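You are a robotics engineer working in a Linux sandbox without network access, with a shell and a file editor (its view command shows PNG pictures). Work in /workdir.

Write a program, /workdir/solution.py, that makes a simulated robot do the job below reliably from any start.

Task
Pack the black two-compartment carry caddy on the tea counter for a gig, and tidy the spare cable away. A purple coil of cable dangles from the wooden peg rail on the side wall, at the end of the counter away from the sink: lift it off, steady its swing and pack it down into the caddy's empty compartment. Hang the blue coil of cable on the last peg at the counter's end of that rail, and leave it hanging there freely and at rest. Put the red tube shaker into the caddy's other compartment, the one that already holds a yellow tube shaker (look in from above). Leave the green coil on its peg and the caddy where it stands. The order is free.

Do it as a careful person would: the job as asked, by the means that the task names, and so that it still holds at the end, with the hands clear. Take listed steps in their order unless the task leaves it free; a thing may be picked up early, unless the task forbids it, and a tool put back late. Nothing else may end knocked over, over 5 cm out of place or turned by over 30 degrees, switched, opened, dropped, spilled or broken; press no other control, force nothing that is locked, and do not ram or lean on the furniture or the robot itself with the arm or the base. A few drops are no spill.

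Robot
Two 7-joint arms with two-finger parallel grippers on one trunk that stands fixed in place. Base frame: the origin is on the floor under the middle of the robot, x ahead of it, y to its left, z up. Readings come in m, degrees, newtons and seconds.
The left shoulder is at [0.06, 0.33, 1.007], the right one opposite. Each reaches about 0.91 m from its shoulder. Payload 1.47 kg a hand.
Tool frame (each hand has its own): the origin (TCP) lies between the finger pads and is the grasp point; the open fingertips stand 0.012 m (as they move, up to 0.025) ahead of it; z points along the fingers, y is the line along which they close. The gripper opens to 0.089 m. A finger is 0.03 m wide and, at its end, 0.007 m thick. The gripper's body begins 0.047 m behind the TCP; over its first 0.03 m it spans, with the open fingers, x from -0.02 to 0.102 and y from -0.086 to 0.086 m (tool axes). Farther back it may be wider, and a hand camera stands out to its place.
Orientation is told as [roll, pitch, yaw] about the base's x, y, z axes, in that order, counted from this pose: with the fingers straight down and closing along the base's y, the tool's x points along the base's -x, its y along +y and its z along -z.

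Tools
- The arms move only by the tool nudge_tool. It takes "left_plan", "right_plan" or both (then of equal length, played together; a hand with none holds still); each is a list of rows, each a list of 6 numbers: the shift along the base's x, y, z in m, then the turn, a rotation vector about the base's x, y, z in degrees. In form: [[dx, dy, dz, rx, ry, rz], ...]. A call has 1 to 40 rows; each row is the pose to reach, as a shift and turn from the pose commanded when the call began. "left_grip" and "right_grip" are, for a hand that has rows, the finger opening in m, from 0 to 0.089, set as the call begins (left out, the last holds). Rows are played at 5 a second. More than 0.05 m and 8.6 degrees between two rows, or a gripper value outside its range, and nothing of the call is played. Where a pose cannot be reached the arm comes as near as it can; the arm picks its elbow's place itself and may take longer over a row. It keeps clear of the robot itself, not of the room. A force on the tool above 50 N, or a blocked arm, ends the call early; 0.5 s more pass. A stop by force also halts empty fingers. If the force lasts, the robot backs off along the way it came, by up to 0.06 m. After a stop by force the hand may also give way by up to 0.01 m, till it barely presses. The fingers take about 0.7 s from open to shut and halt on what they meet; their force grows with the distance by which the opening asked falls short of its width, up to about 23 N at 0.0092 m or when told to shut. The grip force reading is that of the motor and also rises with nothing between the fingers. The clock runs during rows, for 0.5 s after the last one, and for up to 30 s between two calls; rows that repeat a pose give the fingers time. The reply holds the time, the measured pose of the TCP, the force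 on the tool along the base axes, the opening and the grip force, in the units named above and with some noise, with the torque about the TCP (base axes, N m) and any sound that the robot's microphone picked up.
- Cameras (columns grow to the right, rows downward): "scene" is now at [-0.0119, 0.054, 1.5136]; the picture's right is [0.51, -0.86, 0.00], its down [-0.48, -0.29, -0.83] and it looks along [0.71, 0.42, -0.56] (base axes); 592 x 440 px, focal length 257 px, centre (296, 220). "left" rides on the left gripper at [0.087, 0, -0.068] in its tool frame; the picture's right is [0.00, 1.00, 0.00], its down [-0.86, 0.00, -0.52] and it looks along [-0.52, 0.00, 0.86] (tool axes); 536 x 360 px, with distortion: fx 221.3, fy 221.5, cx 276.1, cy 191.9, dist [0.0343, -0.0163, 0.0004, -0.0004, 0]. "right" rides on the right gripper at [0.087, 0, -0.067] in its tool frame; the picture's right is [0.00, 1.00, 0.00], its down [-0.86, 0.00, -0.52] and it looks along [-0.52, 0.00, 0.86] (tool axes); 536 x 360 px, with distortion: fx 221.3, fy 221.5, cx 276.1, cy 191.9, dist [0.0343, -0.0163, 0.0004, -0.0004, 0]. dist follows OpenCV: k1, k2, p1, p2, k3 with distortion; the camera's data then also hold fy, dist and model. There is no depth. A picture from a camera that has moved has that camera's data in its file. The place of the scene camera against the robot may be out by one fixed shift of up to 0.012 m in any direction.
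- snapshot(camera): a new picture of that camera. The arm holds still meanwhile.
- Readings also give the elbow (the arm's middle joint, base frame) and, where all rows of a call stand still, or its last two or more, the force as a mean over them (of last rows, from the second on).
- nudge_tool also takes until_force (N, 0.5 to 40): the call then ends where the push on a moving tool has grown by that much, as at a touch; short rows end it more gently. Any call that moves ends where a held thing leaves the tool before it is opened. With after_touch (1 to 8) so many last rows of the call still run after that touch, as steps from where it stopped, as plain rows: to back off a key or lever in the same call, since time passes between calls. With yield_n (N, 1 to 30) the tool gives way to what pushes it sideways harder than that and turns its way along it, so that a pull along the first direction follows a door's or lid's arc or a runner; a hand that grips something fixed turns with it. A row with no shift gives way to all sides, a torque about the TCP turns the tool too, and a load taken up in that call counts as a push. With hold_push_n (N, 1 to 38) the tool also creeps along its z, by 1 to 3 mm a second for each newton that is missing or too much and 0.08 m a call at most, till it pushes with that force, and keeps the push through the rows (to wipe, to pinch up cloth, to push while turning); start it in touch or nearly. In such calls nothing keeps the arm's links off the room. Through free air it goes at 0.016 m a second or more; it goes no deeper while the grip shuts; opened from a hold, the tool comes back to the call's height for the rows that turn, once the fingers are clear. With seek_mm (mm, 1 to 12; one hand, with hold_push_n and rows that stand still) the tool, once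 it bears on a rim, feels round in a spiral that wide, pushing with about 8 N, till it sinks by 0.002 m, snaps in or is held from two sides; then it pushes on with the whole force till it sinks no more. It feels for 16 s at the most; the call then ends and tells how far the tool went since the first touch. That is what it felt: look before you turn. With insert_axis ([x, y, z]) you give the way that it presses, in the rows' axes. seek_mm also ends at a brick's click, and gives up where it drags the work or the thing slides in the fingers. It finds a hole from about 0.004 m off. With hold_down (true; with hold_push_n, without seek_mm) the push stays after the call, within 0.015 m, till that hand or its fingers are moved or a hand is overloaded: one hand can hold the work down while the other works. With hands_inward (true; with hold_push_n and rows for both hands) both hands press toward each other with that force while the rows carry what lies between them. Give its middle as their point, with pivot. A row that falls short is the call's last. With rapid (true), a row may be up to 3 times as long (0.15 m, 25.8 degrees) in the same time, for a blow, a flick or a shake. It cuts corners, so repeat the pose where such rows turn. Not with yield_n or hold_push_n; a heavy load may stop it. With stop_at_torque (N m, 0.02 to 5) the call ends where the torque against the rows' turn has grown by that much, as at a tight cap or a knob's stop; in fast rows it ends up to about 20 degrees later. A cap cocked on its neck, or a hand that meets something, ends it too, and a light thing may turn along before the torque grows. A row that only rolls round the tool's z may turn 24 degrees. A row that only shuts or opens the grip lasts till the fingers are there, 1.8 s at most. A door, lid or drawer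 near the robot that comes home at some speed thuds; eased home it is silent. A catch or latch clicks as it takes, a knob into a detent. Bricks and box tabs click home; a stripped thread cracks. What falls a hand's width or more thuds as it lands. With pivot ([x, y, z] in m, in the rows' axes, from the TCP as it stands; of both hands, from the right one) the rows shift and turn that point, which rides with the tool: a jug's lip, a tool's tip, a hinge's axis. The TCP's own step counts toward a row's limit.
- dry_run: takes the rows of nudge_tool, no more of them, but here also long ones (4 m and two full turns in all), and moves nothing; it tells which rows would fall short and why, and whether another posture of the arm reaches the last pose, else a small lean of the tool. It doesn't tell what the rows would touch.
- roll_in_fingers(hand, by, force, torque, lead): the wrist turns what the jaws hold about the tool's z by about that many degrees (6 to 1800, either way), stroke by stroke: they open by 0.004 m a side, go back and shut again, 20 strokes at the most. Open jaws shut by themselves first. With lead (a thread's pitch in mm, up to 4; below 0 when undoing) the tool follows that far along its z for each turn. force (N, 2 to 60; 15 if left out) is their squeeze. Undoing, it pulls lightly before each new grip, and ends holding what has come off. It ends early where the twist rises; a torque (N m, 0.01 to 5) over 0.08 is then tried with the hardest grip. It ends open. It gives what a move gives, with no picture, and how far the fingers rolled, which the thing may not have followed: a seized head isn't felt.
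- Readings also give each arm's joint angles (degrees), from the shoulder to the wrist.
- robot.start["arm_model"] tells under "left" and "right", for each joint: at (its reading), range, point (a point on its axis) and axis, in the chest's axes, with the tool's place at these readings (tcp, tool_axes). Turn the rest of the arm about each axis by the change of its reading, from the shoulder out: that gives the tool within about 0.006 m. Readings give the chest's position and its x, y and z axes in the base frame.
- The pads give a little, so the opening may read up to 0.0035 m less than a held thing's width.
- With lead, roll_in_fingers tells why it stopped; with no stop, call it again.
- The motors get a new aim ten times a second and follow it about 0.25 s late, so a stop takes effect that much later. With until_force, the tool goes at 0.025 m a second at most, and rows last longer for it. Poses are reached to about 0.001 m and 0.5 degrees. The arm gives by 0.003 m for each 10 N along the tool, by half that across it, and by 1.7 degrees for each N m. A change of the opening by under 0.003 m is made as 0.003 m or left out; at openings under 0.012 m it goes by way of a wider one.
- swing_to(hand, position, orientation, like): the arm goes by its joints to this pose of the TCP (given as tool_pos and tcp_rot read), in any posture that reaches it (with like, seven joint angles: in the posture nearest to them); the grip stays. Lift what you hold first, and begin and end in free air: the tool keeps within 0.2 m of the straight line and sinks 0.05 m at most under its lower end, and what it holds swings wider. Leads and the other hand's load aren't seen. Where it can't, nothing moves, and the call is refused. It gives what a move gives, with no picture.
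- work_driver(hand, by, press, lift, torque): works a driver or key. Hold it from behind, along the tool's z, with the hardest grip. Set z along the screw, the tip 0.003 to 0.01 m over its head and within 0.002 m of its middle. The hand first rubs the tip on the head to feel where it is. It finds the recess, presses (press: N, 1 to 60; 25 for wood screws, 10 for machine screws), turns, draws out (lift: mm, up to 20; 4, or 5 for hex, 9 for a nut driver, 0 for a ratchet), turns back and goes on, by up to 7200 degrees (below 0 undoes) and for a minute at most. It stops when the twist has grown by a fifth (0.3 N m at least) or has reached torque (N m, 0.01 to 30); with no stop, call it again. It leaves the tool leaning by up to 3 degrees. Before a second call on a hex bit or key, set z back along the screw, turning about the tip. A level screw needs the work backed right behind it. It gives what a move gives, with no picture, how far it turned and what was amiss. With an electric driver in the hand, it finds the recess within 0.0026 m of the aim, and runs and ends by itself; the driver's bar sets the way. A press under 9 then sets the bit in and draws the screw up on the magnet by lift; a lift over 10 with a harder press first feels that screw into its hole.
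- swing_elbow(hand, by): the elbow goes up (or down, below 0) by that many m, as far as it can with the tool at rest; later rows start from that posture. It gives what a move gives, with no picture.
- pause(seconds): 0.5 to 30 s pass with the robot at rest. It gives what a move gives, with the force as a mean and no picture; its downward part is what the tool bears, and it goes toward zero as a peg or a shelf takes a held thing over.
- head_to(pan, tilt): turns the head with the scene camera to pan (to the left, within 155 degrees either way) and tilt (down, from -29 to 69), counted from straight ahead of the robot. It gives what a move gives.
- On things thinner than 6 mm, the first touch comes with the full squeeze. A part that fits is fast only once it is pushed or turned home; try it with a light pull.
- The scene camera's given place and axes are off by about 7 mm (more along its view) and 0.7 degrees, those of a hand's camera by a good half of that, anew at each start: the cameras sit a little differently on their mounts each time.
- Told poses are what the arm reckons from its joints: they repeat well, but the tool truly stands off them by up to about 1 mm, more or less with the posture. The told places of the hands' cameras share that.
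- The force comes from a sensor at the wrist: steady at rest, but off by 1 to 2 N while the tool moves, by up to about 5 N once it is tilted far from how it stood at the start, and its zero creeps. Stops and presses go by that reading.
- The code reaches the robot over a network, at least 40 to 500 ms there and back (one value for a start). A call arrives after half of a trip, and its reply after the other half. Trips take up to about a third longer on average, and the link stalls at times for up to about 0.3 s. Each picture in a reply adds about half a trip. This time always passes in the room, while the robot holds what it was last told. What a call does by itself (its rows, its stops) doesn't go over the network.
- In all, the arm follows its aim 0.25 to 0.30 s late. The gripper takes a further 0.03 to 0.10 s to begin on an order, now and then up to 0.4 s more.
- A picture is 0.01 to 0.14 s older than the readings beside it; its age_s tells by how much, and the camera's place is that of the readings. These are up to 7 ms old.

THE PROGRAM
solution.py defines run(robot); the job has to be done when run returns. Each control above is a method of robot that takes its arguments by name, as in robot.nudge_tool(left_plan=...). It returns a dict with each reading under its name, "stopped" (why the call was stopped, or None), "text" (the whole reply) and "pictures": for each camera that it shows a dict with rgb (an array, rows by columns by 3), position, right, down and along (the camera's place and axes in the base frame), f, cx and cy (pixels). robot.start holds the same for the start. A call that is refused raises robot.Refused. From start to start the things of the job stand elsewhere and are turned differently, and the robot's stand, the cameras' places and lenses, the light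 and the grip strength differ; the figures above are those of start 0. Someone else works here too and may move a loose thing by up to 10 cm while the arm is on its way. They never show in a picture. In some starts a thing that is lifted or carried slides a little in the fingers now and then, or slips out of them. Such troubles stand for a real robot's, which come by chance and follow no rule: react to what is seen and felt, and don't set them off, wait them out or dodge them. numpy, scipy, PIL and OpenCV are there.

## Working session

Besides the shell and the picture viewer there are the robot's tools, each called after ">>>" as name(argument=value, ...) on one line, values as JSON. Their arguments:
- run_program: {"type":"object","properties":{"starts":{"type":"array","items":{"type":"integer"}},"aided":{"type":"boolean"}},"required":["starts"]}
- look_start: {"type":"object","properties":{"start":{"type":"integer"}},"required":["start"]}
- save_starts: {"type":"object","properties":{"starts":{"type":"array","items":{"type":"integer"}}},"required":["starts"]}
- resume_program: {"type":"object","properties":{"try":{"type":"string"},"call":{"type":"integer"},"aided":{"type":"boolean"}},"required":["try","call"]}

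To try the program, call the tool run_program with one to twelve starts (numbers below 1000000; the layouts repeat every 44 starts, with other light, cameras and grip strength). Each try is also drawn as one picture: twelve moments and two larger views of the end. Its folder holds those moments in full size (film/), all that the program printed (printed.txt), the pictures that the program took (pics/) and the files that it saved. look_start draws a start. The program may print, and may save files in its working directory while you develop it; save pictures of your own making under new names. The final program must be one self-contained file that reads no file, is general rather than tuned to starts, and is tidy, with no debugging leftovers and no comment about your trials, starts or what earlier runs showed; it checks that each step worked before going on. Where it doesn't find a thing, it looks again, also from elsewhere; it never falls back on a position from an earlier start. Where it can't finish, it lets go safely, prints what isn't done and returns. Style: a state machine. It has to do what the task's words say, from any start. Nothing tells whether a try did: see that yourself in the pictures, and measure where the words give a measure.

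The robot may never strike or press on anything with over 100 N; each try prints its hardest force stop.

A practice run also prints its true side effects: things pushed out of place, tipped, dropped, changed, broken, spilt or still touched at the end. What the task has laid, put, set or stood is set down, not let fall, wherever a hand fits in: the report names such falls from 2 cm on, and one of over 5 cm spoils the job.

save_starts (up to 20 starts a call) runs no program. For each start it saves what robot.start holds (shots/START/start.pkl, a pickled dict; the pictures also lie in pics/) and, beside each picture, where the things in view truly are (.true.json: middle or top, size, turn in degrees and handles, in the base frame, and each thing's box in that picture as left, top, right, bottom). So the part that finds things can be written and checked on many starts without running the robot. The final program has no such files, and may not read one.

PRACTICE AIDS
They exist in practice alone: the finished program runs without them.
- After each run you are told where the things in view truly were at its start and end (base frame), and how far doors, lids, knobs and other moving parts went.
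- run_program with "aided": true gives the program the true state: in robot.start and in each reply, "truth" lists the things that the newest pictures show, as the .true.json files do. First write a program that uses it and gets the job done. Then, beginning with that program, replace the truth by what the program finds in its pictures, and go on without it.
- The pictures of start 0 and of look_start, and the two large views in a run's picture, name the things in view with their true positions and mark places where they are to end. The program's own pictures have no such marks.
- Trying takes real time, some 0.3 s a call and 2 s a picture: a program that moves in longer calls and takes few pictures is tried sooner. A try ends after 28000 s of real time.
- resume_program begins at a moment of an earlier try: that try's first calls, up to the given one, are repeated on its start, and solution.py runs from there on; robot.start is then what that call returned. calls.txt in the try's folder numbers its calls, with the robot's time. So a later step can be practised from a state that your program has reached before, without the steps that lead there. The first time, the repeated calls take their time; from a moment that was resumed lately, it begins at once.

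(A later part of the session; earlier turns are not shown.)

```bash
cd /workdir; ls; ls dev runs; wc -l dev/*.py; cat dev/p1_kin.py
```

```text
dev
mont.py
pics
reach.py
runs
shots
solution.py
start0
tab.py
dev:
body.py
e1.py
e2.py
e3.py
e4.py
m1.py
m2.py
m3.py
p1_kin.py
p2_plan.py
p3_world.py
t1.py
t2.py
t3.py
viz.py
xlib.py

runs:
002_start1
005_start1
006_start9
007_start9
008_start0
   14 dev/body.py
   19 dev/e1.py
   25 dev/e2.py
   22 dev/e3.py
   78 dev/e4.py
   16 dev/m1.py
    9 dev/m2.py
   34 dev/m3.py
  168 dev/p1_kin.py
  283 dev/p2_plan.py
  198 dev/p3_world.py
   16 dev/t1.py
   14 dev/t2.py
    7 dev/t3.py
   39 dev/viz.py
   47 dev/xlib.py
  989 total
import cv2
import numpy as np
from scipy import ndimage, optimize
from scipy.spatial.transform import Rotation

X, Y, Z = np.eye(3)
TOOL_DOWN = np.diag([-1.0, 1.0, -1.0])


# ---------------------------------------------------------------- geometry

def unit(v):
    v = np.asarray(v, float)
    return v / np.maximum(np.linalg.norm(v, axis=-1, keepdims=True), 1e-12)


def turn(axis, degrees):
    """Rotation matrix (or a stack of them) about one axis."""
    x, y, z = unit(axis)
    k = np.array([[0, -z, y], [z, 0, -x], [-y, x, 0]])
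    a = np.radians(np.asarray(degrees, float))[..., None, None]
    return np.eye(3) + np.sin(a) * k + (1 - np.cos(a)) * (k @ k)


def pose(position=(0, 0, 0), rotation=np.eye(3)):
    t = np.eye(4)
    t[:3, :3], t[:3, 3] = rotation, position
    return t


def frame(z, x):
    """Axes with the given z, and with x as near to the given one as can be."""
    z = unit(z)
    x = unit(np.asarray(x, float) - z * np.dot(x, z))
    return np.column_stack([x, np.cross(z, x), z])


def shifted(t, by):
    return pose(t[:3, 3] + by, t[:3, :3])


def apply(t, points):
    return np.asarray(points, float) @ t[:3, :3].T + t[:3, 3]


def difference(a, b):
    """Shift and rotation vector (degrees) that lead from pose a to pose b."""
    return b[:3, 3] - a[:3, 3], Rotation.from_matrix(b[:3, :3] @ a[:3, :3].T).as_rotvec(degrees=True)


def between(a, b, step, angle):
    """Poses on the straight way from a (left out) to b."""
    shift, spin = difference(a, b)
    n = int(max(1, np.ceil(np.linalg.norm(shift) / step), np.ceil(np.linalg.norm(spin) / angle)))
    return [pose(a[:3, 3] + shift * s, Rotation.from_rotvec(spin * s, degrees=True).as_matrix() @ a[:3, :3])
            for s in np.arange(1, n + 1) / n]


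def wrap(degrees):
    return (degrees + 180.0) % 360.0 - 180.0


# -------------------------------------------------------------- kinematics

class Arm:
    """Forward and inverse kinematics of one arm, from the robot's own arm model."""

    def __init__(self, name, model, chest):
        self.name = name
        self.limits = np.array(model["range"], float)
        points, axes = np.array(model["point"], float), unit(model["axis"])
        tool = pose(model["tcp"], Rotation.from_matrix(np.array(model["tool_axes"]).T).as_matrix())
        for i, reading in enumerate(model["at"]):
            r = turn(axes[i], -reading)
            back = pose(points[i] - r @ points[i], r)
            points[i + 1:], axes[i + 1:] = apply(back, points[i + 1:]), axes[i + 1:] @ r.T
            tool = back @ tool
        self.mount = chest @ pose(points[1])
        self.axes = np.round(axes)
        self.points = (points - points[1]) * [1, 0, 1]
        self.tool = pose((tool[:3, 3] - points[1]) * [1, 0, 1], tool[:3, :3])
        self.side = self.axes[0, 2]

    @property
    def shoulder(self):
        return self.mount[:3, 3]

    def links(self, q):
        """Poses of the seven links and of the tool, for a stack of postures."""
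        q = np.atleast_2d(q)
        out = np.empty((len(q), 8, 4, 4))
        t = self.mount
        step = np.tile(np.eye(4), (len(q), 1, 1))
        for i in range(7):
            r = turn(self.axes[i], q[:, i])
            step[:, :3, :3], step[:, :3, 3] = r, self.points[i] - r @ self.points[i]
            t = out[:, i] = t @ step
        out[:, 7] = t @ self.tool
        return out

    def tool_at(self, q):
        return self.links(q)[0, 7]

    def elbow(self, links):
        return links[:, 3, :3, :3] @ self.points[3] + links[:, 3, :3, 3]

    def jacobian(self, links):
        axes = np.einsum("nkij,kj->nki", links[:, :7, :3, :3], self.axes)
        points = np.einsum("nkij,kj->nki", links[:, :7, :3, :3], self.points) + links[:, :7, :3, 3]
        arms = links[:, 7:, :3, 3] - points
        return np.concatenate([np.cross(axes, arms), axes], axis=2).transpose(0, 2, 1)

    def slack(self, q):
        """Degrees that are left to the nearest joint limit."""
        return np.minimum(q - self.limits[:, 0], self.limits[:, 1] - q).min(axis=-1)

    def postures(self, targets, spacing=8.0):
        """All postures for a stack of tool poses, the last joint being sampled; and whose they are."""
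        targets = np.linalg.inv(self.mount) @ np.reshape(targets, (-1, 4, 4))
        rolls = np.arange(-168.0, 169.0, spacing)
        owner, q7 = np.repeat(np.arange(len(targets)), len(rolls)), np.tile(rolls, len(targets))
        r6 = targets[owner, :3, :3] @ self.tool[:3, :3].T @ turn(self.axes[6], -q7)
        wrist = targets[owner, :3, 3] + r6 @ (self.points[5] - self.tool[:3, 3])
        upper, fore = self.points[3], self.points[5] - self.points[3]
        span = np.linalg.norm(wrist, axis=1)
        a, b = upper @ fore, upper @ np.cross(self.axes[3], fore)
        cosine = (span ** 2 - upper @ upper - fore @ fore) / (2 * np.hypot(a, b))
        ok = np.abs(cosine) < 1
        owner, q7, r6, wrist, cosine = owner[ok], q7[ok], r6[ok], wrist[ok], cosine[ok]
        found = []
        for bend in (1, -1):
            q4 = np.degrees(np.arctan2(b, a) + bend * np.arccos(cosine)) % 360
            r4 = turn(self.axes[3], q4)
            u0, u = unit(upper + r4 @ fore), unit(wrist)
            v0, axis5, axis6 = np.cross(Y, u0), r4 @ self.axes[4], r6 @ self.axes[5]
            along = np.sum(axis6 * u, axis=1)
            across = axis6 - along[:, None] * u
            lean = -np.sum(axis5 * u0, axis=1) * along / (np.sum(axis5 * v0, axis=1) * np.linalg.norm(across, axis=1) + 1e-12)
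            for swivel in (1, -1):
                sine = swivel * np.sqrt(np.maximum(1 - lean ** 2, 0))
                v = lean[:, None] * unit(across) + sine[:, None] * np.cross(u, unit(across))
                r3 = np.stack([u, v, np.cross(u, v)], axis=2) @ np.stack([u0, v0, np.cross(u0, v0)], axis=1)
                r56 = (r3 @ r4).transpose(0, 2, 1) @ r6
                q5 = np.degrees(np.arctan2(-r56[:, 0, 1], r56[:, 1, 1])) * self.axes[4, 2]
                q6 = np.degrees(np.arctan2(-r56[:, 2, 0], r56[:, 2, 2])) * self.axes[5, 1]
                for s in (1, -1):
                    q1 = np.degrees(np.arctan2(s * r3[:, 1, 2], s * r3[:, 0, 2])) * self.axes[0, 2]
                    q2 = np.degrees(s * np.arccos(np.clip(r3[:, 2, 2], -1, 1))) * self.axes[1, 1]
                    q3 = np.degrees(np.arctan2(s * r3[:, 2, 1], -s * r3[:, 2, 0])) * self.axes[2, 2]
                    q = np.column_stack([q1, q2, q3, q4, q5, q6, q7])
                    ok = (np.abs(lean) < 1) & (self.slack(q) > 6)
                    found.append((q[ok], owner[ok]))
        return np.concatenate([f[0] for f in found]), np.concatenate([f[1] for f in found])

    def follow(self, q, targets, tries=5):
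        """The postures nearest to q that reach the target poses, and what is missing (m)."""
        q = np.array(np.atleast_2d(q), float)
        targets = np.broadcast_to(targets, (len(q), 4, 4))
        for attempt in range(tries + 1):
            links = self.links(q)
            spin = Rotation.from_matrix(targets[:, :3, :3] @ links[:, 7, :3, :3].transpose(0, 2, 1)).as_rotvec()
            error = np.hstack([targets[:, :3, 3] - links[:, 7, :3, 3], 0.3 * spin])
            missing = np.linalg.norm(error, axis=1)
            if attempt == tries or missing.max() < 2e-4:
                return q, missing
            j = self.jacobian(links) * np.array([1, 1, 1, 0.3, 0.3, 0.3])[:, None]
            jt = j.transpose(0, 2, 1)
            q += np.clip(np.degrees(jt @ np.linalg.solve(j @ jt + 1e-4 * np.eye(6), error[..., None]))[..., 0], -12, 12)
```

```bash
cd /workdir; cat dev/p2_plan.py
```

```text
# --------------------------------------------------------------- clearance

# Balls that wrap the right arm (link, x, y, z, radius) with all joints at zero; the left one mirrors it.
ARM_BALLS = np.array([
    [0, 0, 0, -0.2, 0.06], [0, 0, 0, -0.1, 0.06], [0, 0, 0, 0, 0.06],
    [1, 0, 0.082, 0, 0.055], [1, 0, 0.082, 0.06, 0.05], [1, 0, 0.078, 0.115, 0.05], [1, 0, 0, 0.115, 0.056],
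    [2, 0.005, 0, 0.18, 0.05], [2, 0.03, 0, 0.24, 0.048], [2, 0.0525, 0, 0.293, 0.05],
    [3, 0.0525, -0.08, 0.293, 0.05], [3, 0.015, -0.085, 0.335, 0.045], [3, -0.025, -0.075, 0.38, 0.048],
    [3, -0.025, 0, 0.38, 0.052], [3, -0.025, 0, 0.44, 0.046],
    [4, -0.025, 0, 0.49, 0.044], [4, -0.025, -0.045, 0.53, 0.04], [4, -0.025, -0.07, 0.58, 0.036],
    [4, -0.025, -0.065, 0.6355, 0.042],
    [5, -0.025, 0, 0.6355, 0.043], [5, -0.095, 0, 0.635, 0.048], [5, -0.1, 0, 0.69, 0.044]])
MAX_OPENING = 0.089
STRETCHED = 33.0            # the elbow's angle below which the arm is too near to straight
ARM_ROOM = 0.015            # least distance from the arm's links to anything
ARM_COMFORT = 0.05
HAND_ROOM = 0.018           # least distance from the hand and its load to anything, on the way


def fingertip(opening):
    """How far the fingertips stand ahead of the grasp point."""
    return 0.012 + 0.013 * (1 - (opening / MAX_OPENING) ** 2)


def hand_balls(opening, tips=True):
    """Balls (x, y, z, radius) that wrap the gripper and its camera, in the tool's frame."""
    tip, half = fingertip(opening), opening / 2
    balls = [[0, 0, -0.16, 0.04], [0.087, 0, -0.078, 0.022], [0.055, 0, -0.1, 0.014],
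             [-0.036, 0, -0.097, 0.024], [0, 0, -0.067, 0.021]]
    for s in (1, -1):
        balls += [[0, s * 0.044, -0.16, 0.014], [0, s * 0.017, -0.125, 0.036], [0, s * 0.024, -0.095, 0.029],
                  [0, s * 0.032, -0.067, 0.021], [0, s * (half + 0.029), tip - 0.074, 0.015],
                  [0, s * (half + 0.014), tip - 0.052, 0.015]]
        balls += [[x, s * (half + 0.004), tip - back, 0.007]
                  for x in (-0.009, 0.009) for back in ((0.006, 0.02, 0.034) if tips else (0.034,))]
    return np.array(balls)


def carried(tools, balls):
    """Centres of balls that ride on a stack of poses."""
    return balls[:, :3] @ tools[:, :3, :3].transpose(0, 2, 1) + tools[:, None, :3, 3]


def box(place, low, high, rounding=0.0):
    """An obstacle: the box between two corners in the frame place, with rounded upright edges."""
    low, high = np.array(low, float), np.array(high, float)
    return place @ pose((low + high) / 2), (high - low) / 2, rounding


class Obstacles:
    def __init__(self, boxes, balls=()):
        self.boxes = boxes
        self.balls = np.array(balls, np.float32).reshape(-1, 4)

    def gap(self, centres, radii, enough=0.08):
        """Least free distance of each set of balls; centres is sets x balls x 3."""
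        if not len(centres):
            return np.zeros(0)
        points = np.ascontiguousarray(centres.reshape(-1, 3).T, np.float32)
        low, high = points.min(axis=1), points.max(axis=1)
        reach = enough + radii.max()
        distance = np.full(points.shape[1], reach, np.float32)
        for place, half, rounding in self.boxes:
            extent = np.abs(place[:3, :3]) @ half + reach
            if (place[:3, 3] - extent > high).any() or (place[:3, 3] + extent < low).any():
                continue
            inward = place[:3, :3].T
            d = np.abs(inward.astype(np.float32) @ points - (inward @ place[:3, 3:]).astype(np.float32))
            d -= (half - [rounding, rounding, 0]).astype(np.float32)[:, None]
            a, b = np.maximum(d[0], 0), np.maximum(d[1], 0)
            side = np.sqrt(a * a + b * b) + np.minimum(np.maximum(d[0], d[1]), 0) - np.float32(rounding)
            a, b = np.maximum(side, 0), np.maximum(d[2], 0)
            np.minimum(distance, np.sqrt(a * a + b * b) + np.minimum(np.maximum(side, d[2]), 0), out=distance)
        for ball in self.balls:
            if (ball[:3] - ball[3] - reach < high).all() and (ball[:3] + ball[3] + reach > low).all():
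                d = points - ball[:3, None]
                np.minimum(distance, np.sqrt(d[0] * d[0] + d[1] * d[1] + d[2] * d[2]) - ball[3], out=distance)
        return np.minimum((distance.reshape(len(centres), -1) - radii).min(axis=1), enough)

    def gap_along(self, ways, balls):
        """Least free distance of balls that ride along each way (a stack of equally many poses)."""
        ways = np.asarray(ways)
        tools = np.concatenate([ways[:, :1]] + [blend(ways[:, i], ways[:, i + 1], 0.015, 6)
                                                for i in range(ways.shape[1] - 1)], axis=1)
        return self.gap(carried(tools.reshape(-1, 4, 4), balls), balls[:, 3]).reshape(len(ways), -1).min(axis=1)


def blend(starts, ends, step, angle):
    """Equally many poses on each of the straight ways from starts (left out) to ends."""
    shift = ends[:, :3, 3] - starts[:, :3, 3]
    spin = Rotation.from_matrix(ends[:, :3, :3] @ starts[:, :3, :3].transpose(0, 2, 1)).as_rotvec()
    n = int(np.ceil(max(np.linalg.norm(shift, axis=1).max() / step,
                        np.degrees(np.linalg.norm(spin, axis=1).max()) / angle, 1)))
    share = (np.arange(1, n + 1) / n)[None, :, None]
    out = np.tile(np.eye(4), (len(starts), n, 1, 1))
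    turns = Rotation.from_rotvec((spin[:, None] * share).reshape(-1, 3)).as_matrix().reshape(len(starts), n, 3, 3)
    out[:, :, :3, :3] = turns @ starts[:, None, :3, :3]
    out[:, :, :3, 3] = starts[:, None, :3, 3] + shift[:, None] * share
    return out


def arm_centres(arm, links):
    index = ARM_BALLS[:, 0].astype(int)
    local = ARM_BALLS[:, 1:4] * [1, arm.side, 1]
    return np.einsum("nkij,kj->nki", links[:, index, :3, :3], local) + links[:, index, :3, 3]


# ---------------------------------------------------------------- planning

class Planner:
    """Finds moves of one arm that keep clear of the room.

    The robot follows a straight move of the tool with the least motion of its joints, and it can swing
    its elbow up or down in between. Both are played through here before they are asked for.
    """

    def __init__(self, arm, obstacles, hand):
        self.arm, self.obstacles, self.hand = arm, obstacles, hand
        self.random = np.random.default_rng(0)

    def ease(self, links, q):
        """How freely the arm stands, in m: the least of its distances and of its joints' reserves."""
        centres, radii = arm_centres(self.arm, links), ARM_BALLS[:, 4]
        ease = np.minimum(self.obstacles.gap(centres[:, 3:], radii[3:]), 0.003 * (self.arm.slack(q) - 3))
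        ease = np.minimum(ease, ARM_ROOM + 0.002 * (q[:, 3] - STRETCHED))
        coarse = self.hand[self.hand[:, 3] > 0.01]
        outer = np.concatenate([centres[:, 17:], carried(links[:, 7], coarse)], axis=1)
        reach = radii[:10, None] + np.concatenate([radii[17:], coarse[:, 3]])
        own = (np.linalg.norm(centres[:, :10, None] - outer[:, None], axis=3) - reach).min(axis=(1, 2))
        fore = (np.linalg.norm(centres[:, 13:18, None] - outer[:, None, 5:], axis=3)
                - radii[13:18, None] - coarse[:, 3]).min(axis=(1, 2))
        return np.minimum(ease, np.minimum(own - 0.012, fore))

    def glide(self, q, ends, with_hand):
        """Plays straight moves through: the postures at their ends, the arm's ease and the hand's gap."""
        tools = blend(self.arm.links(q)[:, 7], ends, 0.03, 6)
        trail, lost = [], np.zeros(len(q), bool)
        for i in range(tools.shape[1]):
            after, missing = self.arm.follow(q, tools[:, i], 2)
            lost |= (missing > 0.002) | (np.abs(after - q).max(axis=1) > 16)
            q = after
            trail.append(q)
        ease, gap = np.full(len(q), -1.0), np.full(len(q), 1.0)
        trail = np.stack(trail, axis=1)
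        lost |= (self.arm.slack(trail).min(axis=1) < 6) | (trail[:, :, 3].min(axis=1) < STRETCHED - 3)
        if not lost.all():
            trail = trail[~lost].reshape(-1, 7)
            links = self.arm.links(trail)
            ease[~lost] = self.ease(links, trail).reshape(-1, tools.shape[1]).min(axis=1)
            if with_hand:
                gaps = self.obstacles.gap(carried(links[:, 7], self.hand), self.hand[:, 3])
                gap[~lost] = gaps.reshape(-1, tools.shape[1]).min(axis=1)
        return q, ease, gap

    def swivel(self, q, wanted):
        """Plays a swing of the elbow towards the wanted postures through: postures, rise and ease."""
        first, links = q, self.arm.links(q)
        tools, heights = links[:, 7], self.arm.elbow(links)[:, 2]
        ease, going, sense = np.full(len(q), 1.0), np.ones(len(q), bool), None
        for _ in range(16):
            free = np.linalg.svd(self.arm.jacobian(links))[2][:, -1]
            due = np.sum(free * (wanted - q), axis=1)
            after = self.arm.follow(q + 6 * np.sign(due)[:, None] * free, tools, 1)[0]
            next_links = self.arm.links(after)
            rise = self.arm.elbow(next_links)[:, 2] - self.arm.elbow(links)[:, 2]
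            sense = np.sign(rise) if sense is None else sense
            going &= (np.abs(due) > 5) & (rise * sense > 0.002) & (self.arm.slack(after) > 8)
            if not going.any():
                break
            q = np.where(going[:, None], after, q)
            links = np.where(going[:, None, None, None], next_links, links)
            ease[going] = np.minimum(ease[going], self.ease(links[going], q[going]))
        rise = self.arm.elbow(links)[:, 2] - heights
        worth = np.abs(rise) > 0.012
        return np.where(worth[:, None], q, first), np.where(worth, rise, 0), np.where(worth, ease, 1.0)

    def through(self, q, ways):
        """The arm's ease along each way, begun in posture q at its first pose."""
        ease = self.ease(self.arm.links(q), q)
        for i in range(1, ways.shape[1]):
            q, part, _ = self.glide(q, ways[:, i], False)
            ease = np.minimum(ease, part)
        return ease

    def entries(self, ways, costs, most=240):
        """Postures from which the arm can run through the ways: postures, whose they are, and their costs."""
        q, owner = self.arm.postures(ways[:, 0])
        keep = q[:, 3] > STRETCHED
        q, owner = q[keep], owner[keep]
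        for i in range(1, ways.shape[1]):
            keep = np.isin(owner, self.arm.postures(ways[:, i], 12.0)[1])
            q, owner = q[keep], owner[keep]
        if len(q):
            ease = self.ease(self.arm.links(q), q)
            rank = costs[owner] + discomfort(ease) + 0.5 * self.random.random(len(q))
            keep = [i for i in np.argsort(rank)[:most] if ease[i] > ARM_ROOM]
            q, owner = q[keep], owner[keep]
        if not len(q):
            return q, owner, np.zeros(0)
        ease = self.through(q, ways[owner])
        keep = ease > ARM_ROOM
        return q[keep], owner[keep], (costs[owner] + discomfort(ease))[keep]

    def route(self, q0, ways, costs, rounds=7, width=70):
        """Steps that lead from posture q0 to the start of one of the ways, and which way that is."""
        goals, owner, price = self.entries(ways, costs, 500)
        if not len(goals):
            return None
        links0 = self.arm.links(q0)
        need_ease = min(ARM_ROOM, self.ease(links0, q0[None])[0] - 0.002)
        need_gap = min(HAND_ROOM, self.obstacles.gap(carried(links0[:, 7], self.hand), self.hand[:, 3])[0] - 0.002)
        price = price + np.linalg.norm(goals - q0, axis=1) / 200
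        best = None
        for attempt in range(rounds):
            pick = np.argmin(price + self.random.gumbel(0, 0.15 + 0.08 * attempt, (width, len(goals))) * -1, axis=1)
            found = self.shoot(q0, goals[pick], ways[owner[pick]], 1 + (attempt + 1) // 3 + attempt // 5,
                               0.5 + 0.2 * attempt, need_ease, need_gap)
            for cost, i, steps in found:
                cost += costs[owner[pick[i]]]
                if best is None or cost < best[0]:
                    best = cost, steps, owner[pick[i]]
            if best is not None and (attempt >= 2 or best[0] < price.min() + 0.5):
                break
        return best and best[1:]

    def shoot(self, q0, goals, ways, stops, spread, need_ease, need_gap):
        """Plays random routes to the goals through; gives (cost, which, steps) for those that keep clear."""
        n = len(goals)
        q, here = np.tile(q0, (n, 1)), self.arm.tool_at(q0)
        alive, cost = np.arange(n), np.zeros(n)
        least, least_gap, steps = np.full(n, 1.0), np.full(n, 1.0), [[] for _ in range(n)]
        scale = spread * self.random.random((n, 1))
        for leg in range(stops + 2):
            share = min(leg / (stops + 1) + (0.3 if leg == 0 else 0), 1)
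            wanted = q0 + (goals[alive] - q0) * share + self.random.normal(0, 25, q.shape) * scale[alive] * (share < 1)
            if leg:
                ends = ways[alive, 0]
                if leg <= stops:
                    ends = self.arm.links(wanted)[:, 7]
                    line = here[:3, 3] + (ways[alive, 0, :3, 3] - here[:3, 3]) * share
                    mix = self.random.random((len(q), 1)) ** 2
                    ends[:, :3, 3] = (line + mix * (ends[:, :3, 3] - line)
                                      + scale[alive] * self.random.normal(0.04 * Z, 0.1, line.shape))
                shift = np.linalg.norm(ends[:, :3, 3] - self.arm.links(q)[:, 7, :3, 3], axis=1)
                after, ease, gap = self.glide(q, ends, True)
                cost[alive] += shift + np.linalg.norm(after - q, axis=1) / 400
                least[alive], least_gap[alive] = np.minimum(least[alive], ease), np.minimum(least_gap[alive], gap)
                for i, end in zip(alive, ends):
                    steps[i].append(end)
                keep = (ease > need_ease) & (gap > need_gap)
                q, alive, wanted = after[keep], alive[keep], wanted[keep]
                if not len(q):
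                    return []
            swung, rise, ease = self.swivel(q, np.where(self.random.random((len(q), 1)) < 0.6, wanted, q))
            use = (rise != 0) & (ease > need_ease)
            q = np.where(use[:, None], swung, q)
            cost[alive] += 0.12 * use
            least[alive] = np.minimum(least[alive], np.where(use, ease, 1.0))
            for i, by in zip(alive[use], rise[use]):
                steps[i].append(float(by))
        ease = self.through(q, ways[alive])
        cost[alive] += discomfort(ease) + 0.7 * discomfort(least[alive]) + 0.5 * discomfort(least_gap[alive])
        return [(cost[i], i, steps[i]) for i in alive[ease > ARM_ROOM]]

    def holds(self, q, steps, way):
        """Whether the tool steps of a route, up to the next swing of the elbow, keep clear from posture q."""
        q = q[None]
        links = self.arm.links(q)
        need_ease = min(0.7 * ARM_ROOM, self.ease(links, q)[0] - 0.004)
        need_gap = min(0.7 * HAND_ROOM, self.obstacles.gap(carried(links[:, 7], self.hand), self.hand[:, 3])[0] - 0.004)
        for step in steps:
            if isinstance(step, float):
                return True
            q, ease, gap = self.glide(q, step[None], True)
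            if ease[0] < need_ease or gap[0] < need_gap:
                return False
        return self.through(q, way[None])[0] > 0.6 * ARM_ROOM


def discomfort(distance):
    return 1.5 * (1 - np.clip(distance / ARM_COMFORT, 0, 1)) ** 2
```

```bash
cd /workdir; cat dev/p3_world.py; cat dev/e4.py
```

```text
# ------------------------------------------------------ shapes of the things

# The room's frame lies on the floor under the last peg: x towards the counter's back, y towards the side wall.
COUNTER_TOP, COUNTER_FRONT, COUNTER_END, BACK_WALL = 0.91, 0.108, -1.75, 0.73
SIDE_WALL, RAIL_FACE = 0.072, 0.053
RAIL_X, RAIL_Z = (-0.59, 0.13), (1.305, 1.445)
PEG_PITCH, PEG_RADIUS = 0.23, 0.01
PEG_ROOT, PEG_TIP = np.array([0, RAIL_FACE, 1.365]), np.array([0, -0.048, 1.383])
SHELF_FRONT, SHELF_LOW = 0.55, 1.395

COIL_RADIUS, COIL_HALF_WIDTH, COIL_HALF_THICK = 0.087, 0.008, 0.011
SHAKER_RADIUS, SHAKER_HALF = 0.022, 0.06

# The caddy's frame lies on the counter under its middle: y along the divider, x towards the yellow shaker.
CADDY_RIM, CADDY_FOOT = np.array([0.13, 0.18]), np.array([0.114, 0.164])
CADDY_HEIGHT, CADDY_FLOOR, CADDY_CORNER = 0.118, 0.004, 0.03
DIVIDER_HEIGHT, DIVIDER_FLAT = 0.21, 0.11

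# The coffee machine's frame lies on the counter under the middle of its front.
MACHINE_SIZE = np.array([0.33, 0.13, 0.225])
KETTLE_RADIUS, KETTLE_HEIGHT = 0.085, 0.24


def furniture(room):
    boxes = [box(room, [-2, SIDE_WALL, 0], [1, 0.3, 2.5]),
             box(room, [BACK_WALL, -2.5, 0], [1, 0.3, 2.5]),
             box(room, [COUNTER_FRONT, COUNTER_END, 0], [BACK_WALL, SIDE_WALL, COUNTER_TOP]),
             box(room, [COUNTER_FRONT - 0.02, COUNTER_END, 0], [BACK_WALL, SIDE_WALL, COUNTER_TOP - 0.06]),
             box(room, [SHELF_FRONT, COUNTER_END, SHELF_LOW - 0.02], [BACK_WALL, SIDE_WALL, 2.2]),
             box(room, [0.5, COUNTER_END, COUNTER_TOP], [BACK_WALL, SIDE_WALL, COUNTER_TOP + 0.12]),
             box(room, [0.35, COUNTER_END, COUNTER_TOP], [BACK_WALL, -0.9, COUNTER_TOP + 0.4]),
             box(room, [0.28, SIDE_WALL - 0.025, 1.41], [0.55, SIDE_WALL, 1.8]),
             box(room, [RAIL_X[0], RAIL_FACE, RAIL_Z[0]], [RAIL_X[1], SIDE_WALL, RAIL_Z[1]]),
             box(room @ pose([-2 * PEG_PITCH, 0, 0]), [-0.105, 0.02, 1.19], [0.105, SIDE_WALL, 1.41])]
    for k in range(3):
        place = room @ pose(PEG_ROOT - k * PEG_PITCH * X, frame(PEG_TIP - PEG_ROOT, X))
        boxes.append(box(place, [-PEG_RADIUS, -PEG_RADIUS, 0], [PEG_RADIUS, PEG_RADIUS, 0.103], PEG_RADIUS))
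    return boxes


def trunk(chest):
    return [box(chest, [-0.18, -0.47, -0.33], [0.19, 0.47, -0.265]),
            box(chest, [-0.125, -0.035, -0.3], [-0.055, 0.035, 0.5], 0.035),
            box(chest, [-0.17, -0.1, 0.42], [0.03, 0.1, 0.6], 0.1)]


def caddy_boxes(caddy):
    boxes = [box(caddy, [-0.004, -CADDY_RIM[1], 0], [0.004, CADDY_RIM[1], CADDY_HEIGHT]),
             box(caddy, [-0.005, -DIVIDER_FLAT, 0], [0.005, DIVIDER_FLAT, DIVIDER_HEIGHT])]
    for s in (1, -1):
        for out, along, k in ((s * X, Y, 0), (s * Y, X, 1)):
            rise = (CADDY_RIM[k] - CADDY_FOOT[k]) * out + CADDY_HEIGHT * Z
            wall = caddy @ pose((CADDY_FOOT[k] - 0.003) * out, frame(rise, along))
            half = CADDY_RIM[1 - k] - 0.008
            boxes.append(box(wall, [-half, -0.003, 0], [half, 0.003, np.linalg.norm(rise)]))
        slope = s * (DIVIDER_FLAT - CADDY_RIM[1]) * Y + (DIVIDER_HEIGHT - CADDY_HEIGHT) * Z
        edge = caddy @ pose(s * CADDY_RIM[1] * Y + CADDY_HEIGHT * Z, frame(slope, s * X))
        boxes.append(box(edge, [-0.005, -0.06, 0], [0.005, 0, np.linalg.norm(slope)]))
    return boxes


def shaker_box(shaker):
    size = np.array([SHAKER_RADIUS, SHAKER_RADIUS, SHAKER_HALF])
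    return box(shaker, -size, size, SHAKER_RADIUS)


def coil_balls(coil):
    points = apply(coil, turn(Z, np.arange(0, 360, 18)) @ (COIL_RADIUS * X))
    return np.column_stack([points, np.full(len(points), 0.014)])


def shaker_balls(shaker):
    points = apply(shaker, np.outer(np.linspace(-1, 1, 4) * (SHAKER_HALF - 0.018), Z))
    return np.column_stack([points, np.full(len(points), SHAKER_RADIUS + 0.001)])


# ------------------------------------------------------- grasps and landings

# A grasp is the tool's pose in the frame of a thing. Coils and shakers are round, so any spin about their z will do.
# A way is a short row of tool poses: where it begins in free air, where the fingers work, and how it leaves.
COIL_OPENING, SHAKER_OPENING = 0.05, 0.08
SPINS = np.arange(0.0, 360.0, 15.0)


def coil_grasp(tilt, flip, lead):
    """One finger inside the coil and one outside; the tips pass its middle plane by lead."""
    z = turn(X, -tilt) @ Z
    rotation = frame(z, flip * np.cross(X, z))
    corner = fingertip(2 * COIL_HALF_WIDTH) * z[2] + 0.015 * abs(z[1])
    return pose(COIL_RADIUS * X + (lead - corner) * Z, rotation)


def shaker_grasp(tilt, flip, below_top=0.016):
    z = turn(Y, -tilt) @ -Z
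    return pose((SHAKER_HALF - below_top) * Z, frame(z, flip * np.cross(Y, z)))


def spun(thing, grasp, spins=SPINS):
    return np.array([thing @ pose(rotation=r) @ grasp for r in turn(Z, spins)])


def moved(tools, by=(0, 0, 0), back=0.0):
    out = tools.copy()
    out[:, :3, 3] += np.asarray(by) - back * tools[:, :3, 2]
    return out


def tightness(gap, wanted=0.02):
    return 2.5 * (1 - np.clip(gap / wanted, 0, 1)) ** 2


class Choices:
    """Ways with their costs, and for each the pose that the thing has where the fingers work."""

    def __init__(self, parts):
        parts = [(w[ok], np.broadcast_to(c, len(w))[ok], np.broadcast_to(t, (len(w), 4, 4))[ok]) for w, c, t, ok in parts]
        self.ways, self.costs, self.things = (np.concatenate(p) for p in zip(*parts))

    def cheapest(self, n):
        ok = np.isin(np.arange(len(self.costs)), np.argsort(self.costs)[:n])
        return Choices([(self.ways, self.costs, self.things, ok)])

    def __len__(self):
        return len(self.costs)


def unhooking(obstacles, room, coil, grasp):
    """Ways to take a hanging coil: in along the fingers, up off the peg, and out past its tip."""
    tools = spun(coil, grasp)
    out = -room[:3, 1]
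    clear = (coil[:3, 3] - apply(room, PEG_TIP)) @ -out + 0.05
    ways = np.stack([moved(tools, back=0.09), tools, moved(tools, 0.03 * Z + 0.012 * out),
                     moved(tools, 0.055 * Z + clear * out)], axis=1)
    gap = obstacles.gap_along(ways, hand_balls(COIL_OPENING, tips=False))
    tips = obstacles.gap_along(ways[:, :2], hand_balls(COIL_OPENING))
    height = (tools[:, 2, 3] - coil[2, 3]) / COIL_RADIUS
    cost = tightness(gap) + tightness(tips, 0.01) + 0.5 * np.maximum(-height - 0.3, 0)
    return Choices([(ways, cost, coil, (gap > 0.006) & (tips > -0.001) & (height < 0.8))])


def lifting(obstacles, thing, grasp, opening, load):
    """Ways to take a thing up from the counter."""
    tools = spun(thing, grasp)
    hand = hand_balls(opening)
    load = np.column_stack([apply(np.linalg.inv(grasp), load[:, :3]), load[:, 3]])
    parts = []
    level = tools[:, :3, 2] * [1, 1, 0]
    for start, lift in ((moved(tools, back=0.08), moved(tools, 0.07 * Z)),
                        (moved(tools, 0.05 * Z, back=0.05), moved(tools, 0.07 * Z - 0.03 * level))):
        ways = np.stack([start, tools, lift], axis=1)
        gap = np.minimum(obstacles.gap_along(ways, hand), obstacles.gap_along(ways[:, :1], hand) - HAND_ROOM + 0.004)
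        free = obstacles.gap_along(ways[:, 2:], load) - np.minimum(obstacles.gap_along(ways[:, 1:2], load), 0.02)
        parts.append((ways, tightness(gap, 0.025) + tightness(free + 0.02), thing, gap > 0.003))
    return Choices(parts)


def hanging(obstacles, room, grasp):
    """Ways to hang a held coil: over the peg's tip, down onto the peg, and back along the fingers."""
    seat = PEG_ROOT + 0.33 * (PEG_TIP - PEG_ROOT)
    coil = room @ pose(seat + (PEG_RADIUS + COIL_HALF_WIDTH - COIL_RADIUS) * Z, frame(Y, Z))
    tools, out = spun(coil, grasp), -room[:3, 1]
    ways = np.stack([moved(tools, 0.05 * Z + 0.115 * out), moved(tools, 0.03 * Z), tools, moved(tools, back=0.08)], axis=1)
    gap = obstacles.gap_along(ways, hand_balls(COIL_OPENING))
    height = (tools[:, 2, 3] - coil[2, 3]) / COIL_RADIUS
    return Choices([(ways, tightness(gap) + 0.5 * np.maximum(-height, 0), coil, (gap > 0.006) & (height < 0.8))])


def packing(obstacles, caddy, grasp):
    """Ways to stand a held coil in the empty compartment, leaning as it will rest."""
    parts = []
    for foot, top, cost in ((0.083, 0.042, 0.0), (0.075, 0.058, 0.2), (0.04, 0.075, 0.6), (0.034, 0.115, 0.8)):
        up = np.array([foot - top, 0, np.sqrt((2 * COIL_RADIUS) ** 2 - (foot - top) ** 2)])
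        for along in (0.0, 0.035, -0.035):
            middle = np.array([-foot, along, CADDY_FLOOR + COIL_HALF_WIDTH + 0.002]) + up / 2
            for facing in (1, -1):
                coil = caddy @ pose(middle, frame(facing * np.cross(Y, up), up))
                tools = spun(coil, grasp)
                tools = tools[tools[:, 2, 3] > coil[2, 3] + 0.01]
                ways = np.stack([moved(tools, 0.15 * Z), tools, moved(tools, 0.01 * Z, back=0.06)], axis=1)
                gap = obstacles.gap_along(ways, hand_balls(0.04))
                low = 1 - (tools[:, 2, 3] - coil[2, 3]) / COIL_RADIUS
                parts.append((ways, cost + 4 * abs(along) + tightness(gap) + 0.5 * low, coil, gap > 0.005))
    return Choices(parts)


def standing(obstacles, spots, costs, grasp, rise):
    """Ways to stand a held shaker on one of the spots, coming down from rise above it."""
    parts = []
    hand = hand_balls(2 * SHAKER_RADIUS + 0.022)
    for spot, cost in zip(spots, costs):
        shaker = pose(spot + SHAKER_HALF * Z)
        tools = spun(shaker, grasp)
        ways = np.stack([moved(tools, rise * Z), tools, moved(tools, 0.035 * Z, back=0.03)], axis=1)
        gap = obstacles.gap_along(ways, hand)
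        parts.append((ways, cost + tightness(gap), shaker, gap > 0.005))
    return Choices(parts)

import time,pickle
def run(robot):
    s=robot.start; last=[s]; log=[]
    def call(n,**k):
        r=getattr(robot,n)(**k); log.append((n,k,r))
        if 'left_tool_pos' in r: last[0]=r
        return r
    t=s['truth']; c=[x for x in t if x['name']=='coiled cable' and x['tilt']>80]
    Rr=turn(Z,c[0]['yaw']); c.sort(key=lambda x:-(Rr.T@x['centre'])[0]); room=pose(np.array(c[0]['centre'])*[1,1,0]-Rr@[0,0.041,0],Rr)
    chest=pose(s['chest position'],np.array(s['chest axes']).T)
    A={h:Arm(h,s['arm_model'][h],chest) for h in('left','right')}
    h='left' if c[0]['yaw']==0 else 'right'; o='right' if h=='left' else 'left'; arm=A[h]
    purple=room@pose([0,0.041,1.30],frame(Y,Z))
    b=[x for x in t if x['name']=='coiled cable' and x['tilt']<80][0]; blue=pose(b['centre'],frame(-Z,X))
    red=pose([x for x in t if x['name']=='tube shaker' and x['centre'][2]==0.97][0]['centre'])
    cd=[x for x in t if x['name']=='carry caddy'][0]; caddy=pose(np.array(cd['centre'])*[1,1,0]+0.91*Z,Rr)
    yellow=caddy@pose([0.084,-0.134,0.064])
    T={'purple':purple,'blue':blue,'red':red}
    def obst(skip,counter=True):
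        B=furniture(room)+trunk(chest)+caddy_boxes(caddy)+[shaker_box(yellow),box(room,[0.345,-0.345,0.91],[0.7,-0.22,1.16]),box(room,[0.44,-0.11,0.91],[0.62,0.07,1.15],0.09)]
        if not counter: B.pop(2)
        if skip!='red': B.append(shaker_box(T['red']))
        L=A[o].links(last[0][o+'_joint angles']); hb=hand_balls(0.089)
        balls=[np.c_[arm_centres(A[o],L)[0],ARM_BALLS[:,4]+0.02],np.c_[carried(L[:,7],hb)[0],hb[:,3]+0.02]]
        balls+=[coil_balls(T[k]) for k in('purple','blue') if k!=skip]
        return Obstacles(B,np.concatenate(balls))
    def tool(): return pose(last[0][h+'_tool_pos'],Rotation.from_euler('xyz',last[0][h+'_tcp_rot'],degrees=True).as_matrix()@TOOL_DOWN)
    def q(): return np.array(last[0][h+'_joint angles'])
    def move(target,step=0.03,grip=None,**k):
        sh,sp=difference(tool(),target); n=int(min(40,max(2,np.ceil(np.linalg.norm(sh)/step),np.ceil(np.linalg.norm(sp)/step/170))))
        u=np.arange(1,n+1)/n; u=u*u*(3-2*u) if 'until_force' not in k else u
        k[h+'_plan']=[list(map(float,np.r_[sh,sp]*x)) for x in u]
        if grip is not None: k[h+'_grip']=grip
        r=call('nudge_tool',**k); d=difference(tool(),target)
        print('  mv err %.4f %.1f'%(np.linalg.norm(d[0]),np.linalg.norm(d[1])),r['stopped'],'F',r[h+'_ft_force'],'op',r[h+'_opening'],r[h+'_grasp_force'],'t',r['t'],[k for k in r if k not in s and 'allow' not in k])
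    def grip(w):
        r=call('nudge_tool',**{h+'_plan':[[0]*6]*4,h+'_grip':w}); print('  grip',r[h+'_opening'],r[h+'_grasp_force'],r[h+'_ft_force'],r['stopped'])
    def travel(ch,ob,hand):
        P=Planner(arm,ob,hand)
        for _ in range(6):
            t0=time.time(); f=P.route(q(),ch.ways,ch.costs); print('route',time.time()-t0,f and [x if isinstance(x,float) else 'T' for x in f[0]])
            steps,i=f
            while steps:
                st=steps.pop(0)
                if isinstance(st,float): call('swing_elbow',hand=h,by=st+0.003*np.sign(st))
                else:
                    pq=P.glide(q()[None],st[None],False)[0][0]; move(st); print('   pred',np.round(pq-q()))
                if not P.holds(q(),steps,ch.ways[i]): break
            else: return ch.ways[i],ch.things[i]
    def best(types,pick,place,skip):
        P=Planner(arm,obst(skip),hand_balls(0.05)); out=[]; t0=time.time()
        for ty in types:
            a=pick(ty); 
            if not len(a): continue
            ca=P.entries(a.ways,a.costs,40)[2]
            if not len(ca): continue
            b=place(ty).cheapest(80)
            if not len(b): continue
            cb=P.entries(b.ways,b.costs,40)[2]
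            if len(cb): out.append((round(ca.min()+cb.min(),2),ty,round(ca.min(),2)))
        out.sort(); print(time.time()-t0,out); return out[0][1]
    def look(): 
        r=call('pause',seconds=1); print('  F',r[h+'_ft_force'],r[h+'_torque']); call('snapshot',camera=h); call('snapshot',camera='scene'); print([(x['centre'],x['tilt']) for x in log[-1][2]['truth'] if x['name'] in('coiled cable','tube shaker')])
    def load(G,balls): return np.r_[hand_balls(0.03),balls(np.linalg.inv(G))]
    types=[(a,f) for a in(-45,-30,-15,0,15,30,45) for f in(1,-1)]
    ob=obst('purple'); ty=best(types,lambda ty:unhooking(ob,room,purple,coil_grasp(*ty,0.02)),lambda ty:packing(ob,caddy,coil_grasp(*ty,0.02)),'purple'); G=coil_grasp(*ty,0.02)
    grip(0.05); w,_=travel(unhooking(ob,room,purple,G),obst(None),hand_balls(0.05)); look()
    move(w[1],0.01,until_force=5); look(); grip(0.0); move(w[2],0.01); move(w[3],0.02); look()
    w,th=travel(packing(ob,caddy,G).cheapest(120),ob,load(G,coil_balls)); look()
    move(shifted(w[1],0.02*Z),0.02); move(shifted(w[1],-0.01*Z),0.005,until_force=3); look(); grip(0.04); move(w[2],0.01); look(); T['purple']=th
    ob=obst('blue'); oc=obst('blue',False); lb=coil_balls(np.eye(4))
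    ty=best(types,lambda ty:lifting(oc,blue,coil_grasp(*ty,0.009),0.05,lb),lambda ty:hanging(ob,room,coil_grasp(*ty,0.009)),'blue'); G=coil_grasp(*ty,0.009)
    grip(0.05); w,_=travel(lifting(oc,blue,G,0.05,lb),obst(None),hand_balls(0.05)); look()
    move(w[1],0.01,until_force=5); grip(0.0); move(w[2],0.01); look()
    w,th=travel(hanging(ob,room,G),ob,load(G,coil_balls)); look()
    move(w[1],0.02); move(shifted(w[2],-0.01*Z),0.005,until_force=2); look(); grip(0.05); move(w[3],0.01); look(); T['blue']=th
    pickle.dump((s,log),open('log.pkl','wb'))
```

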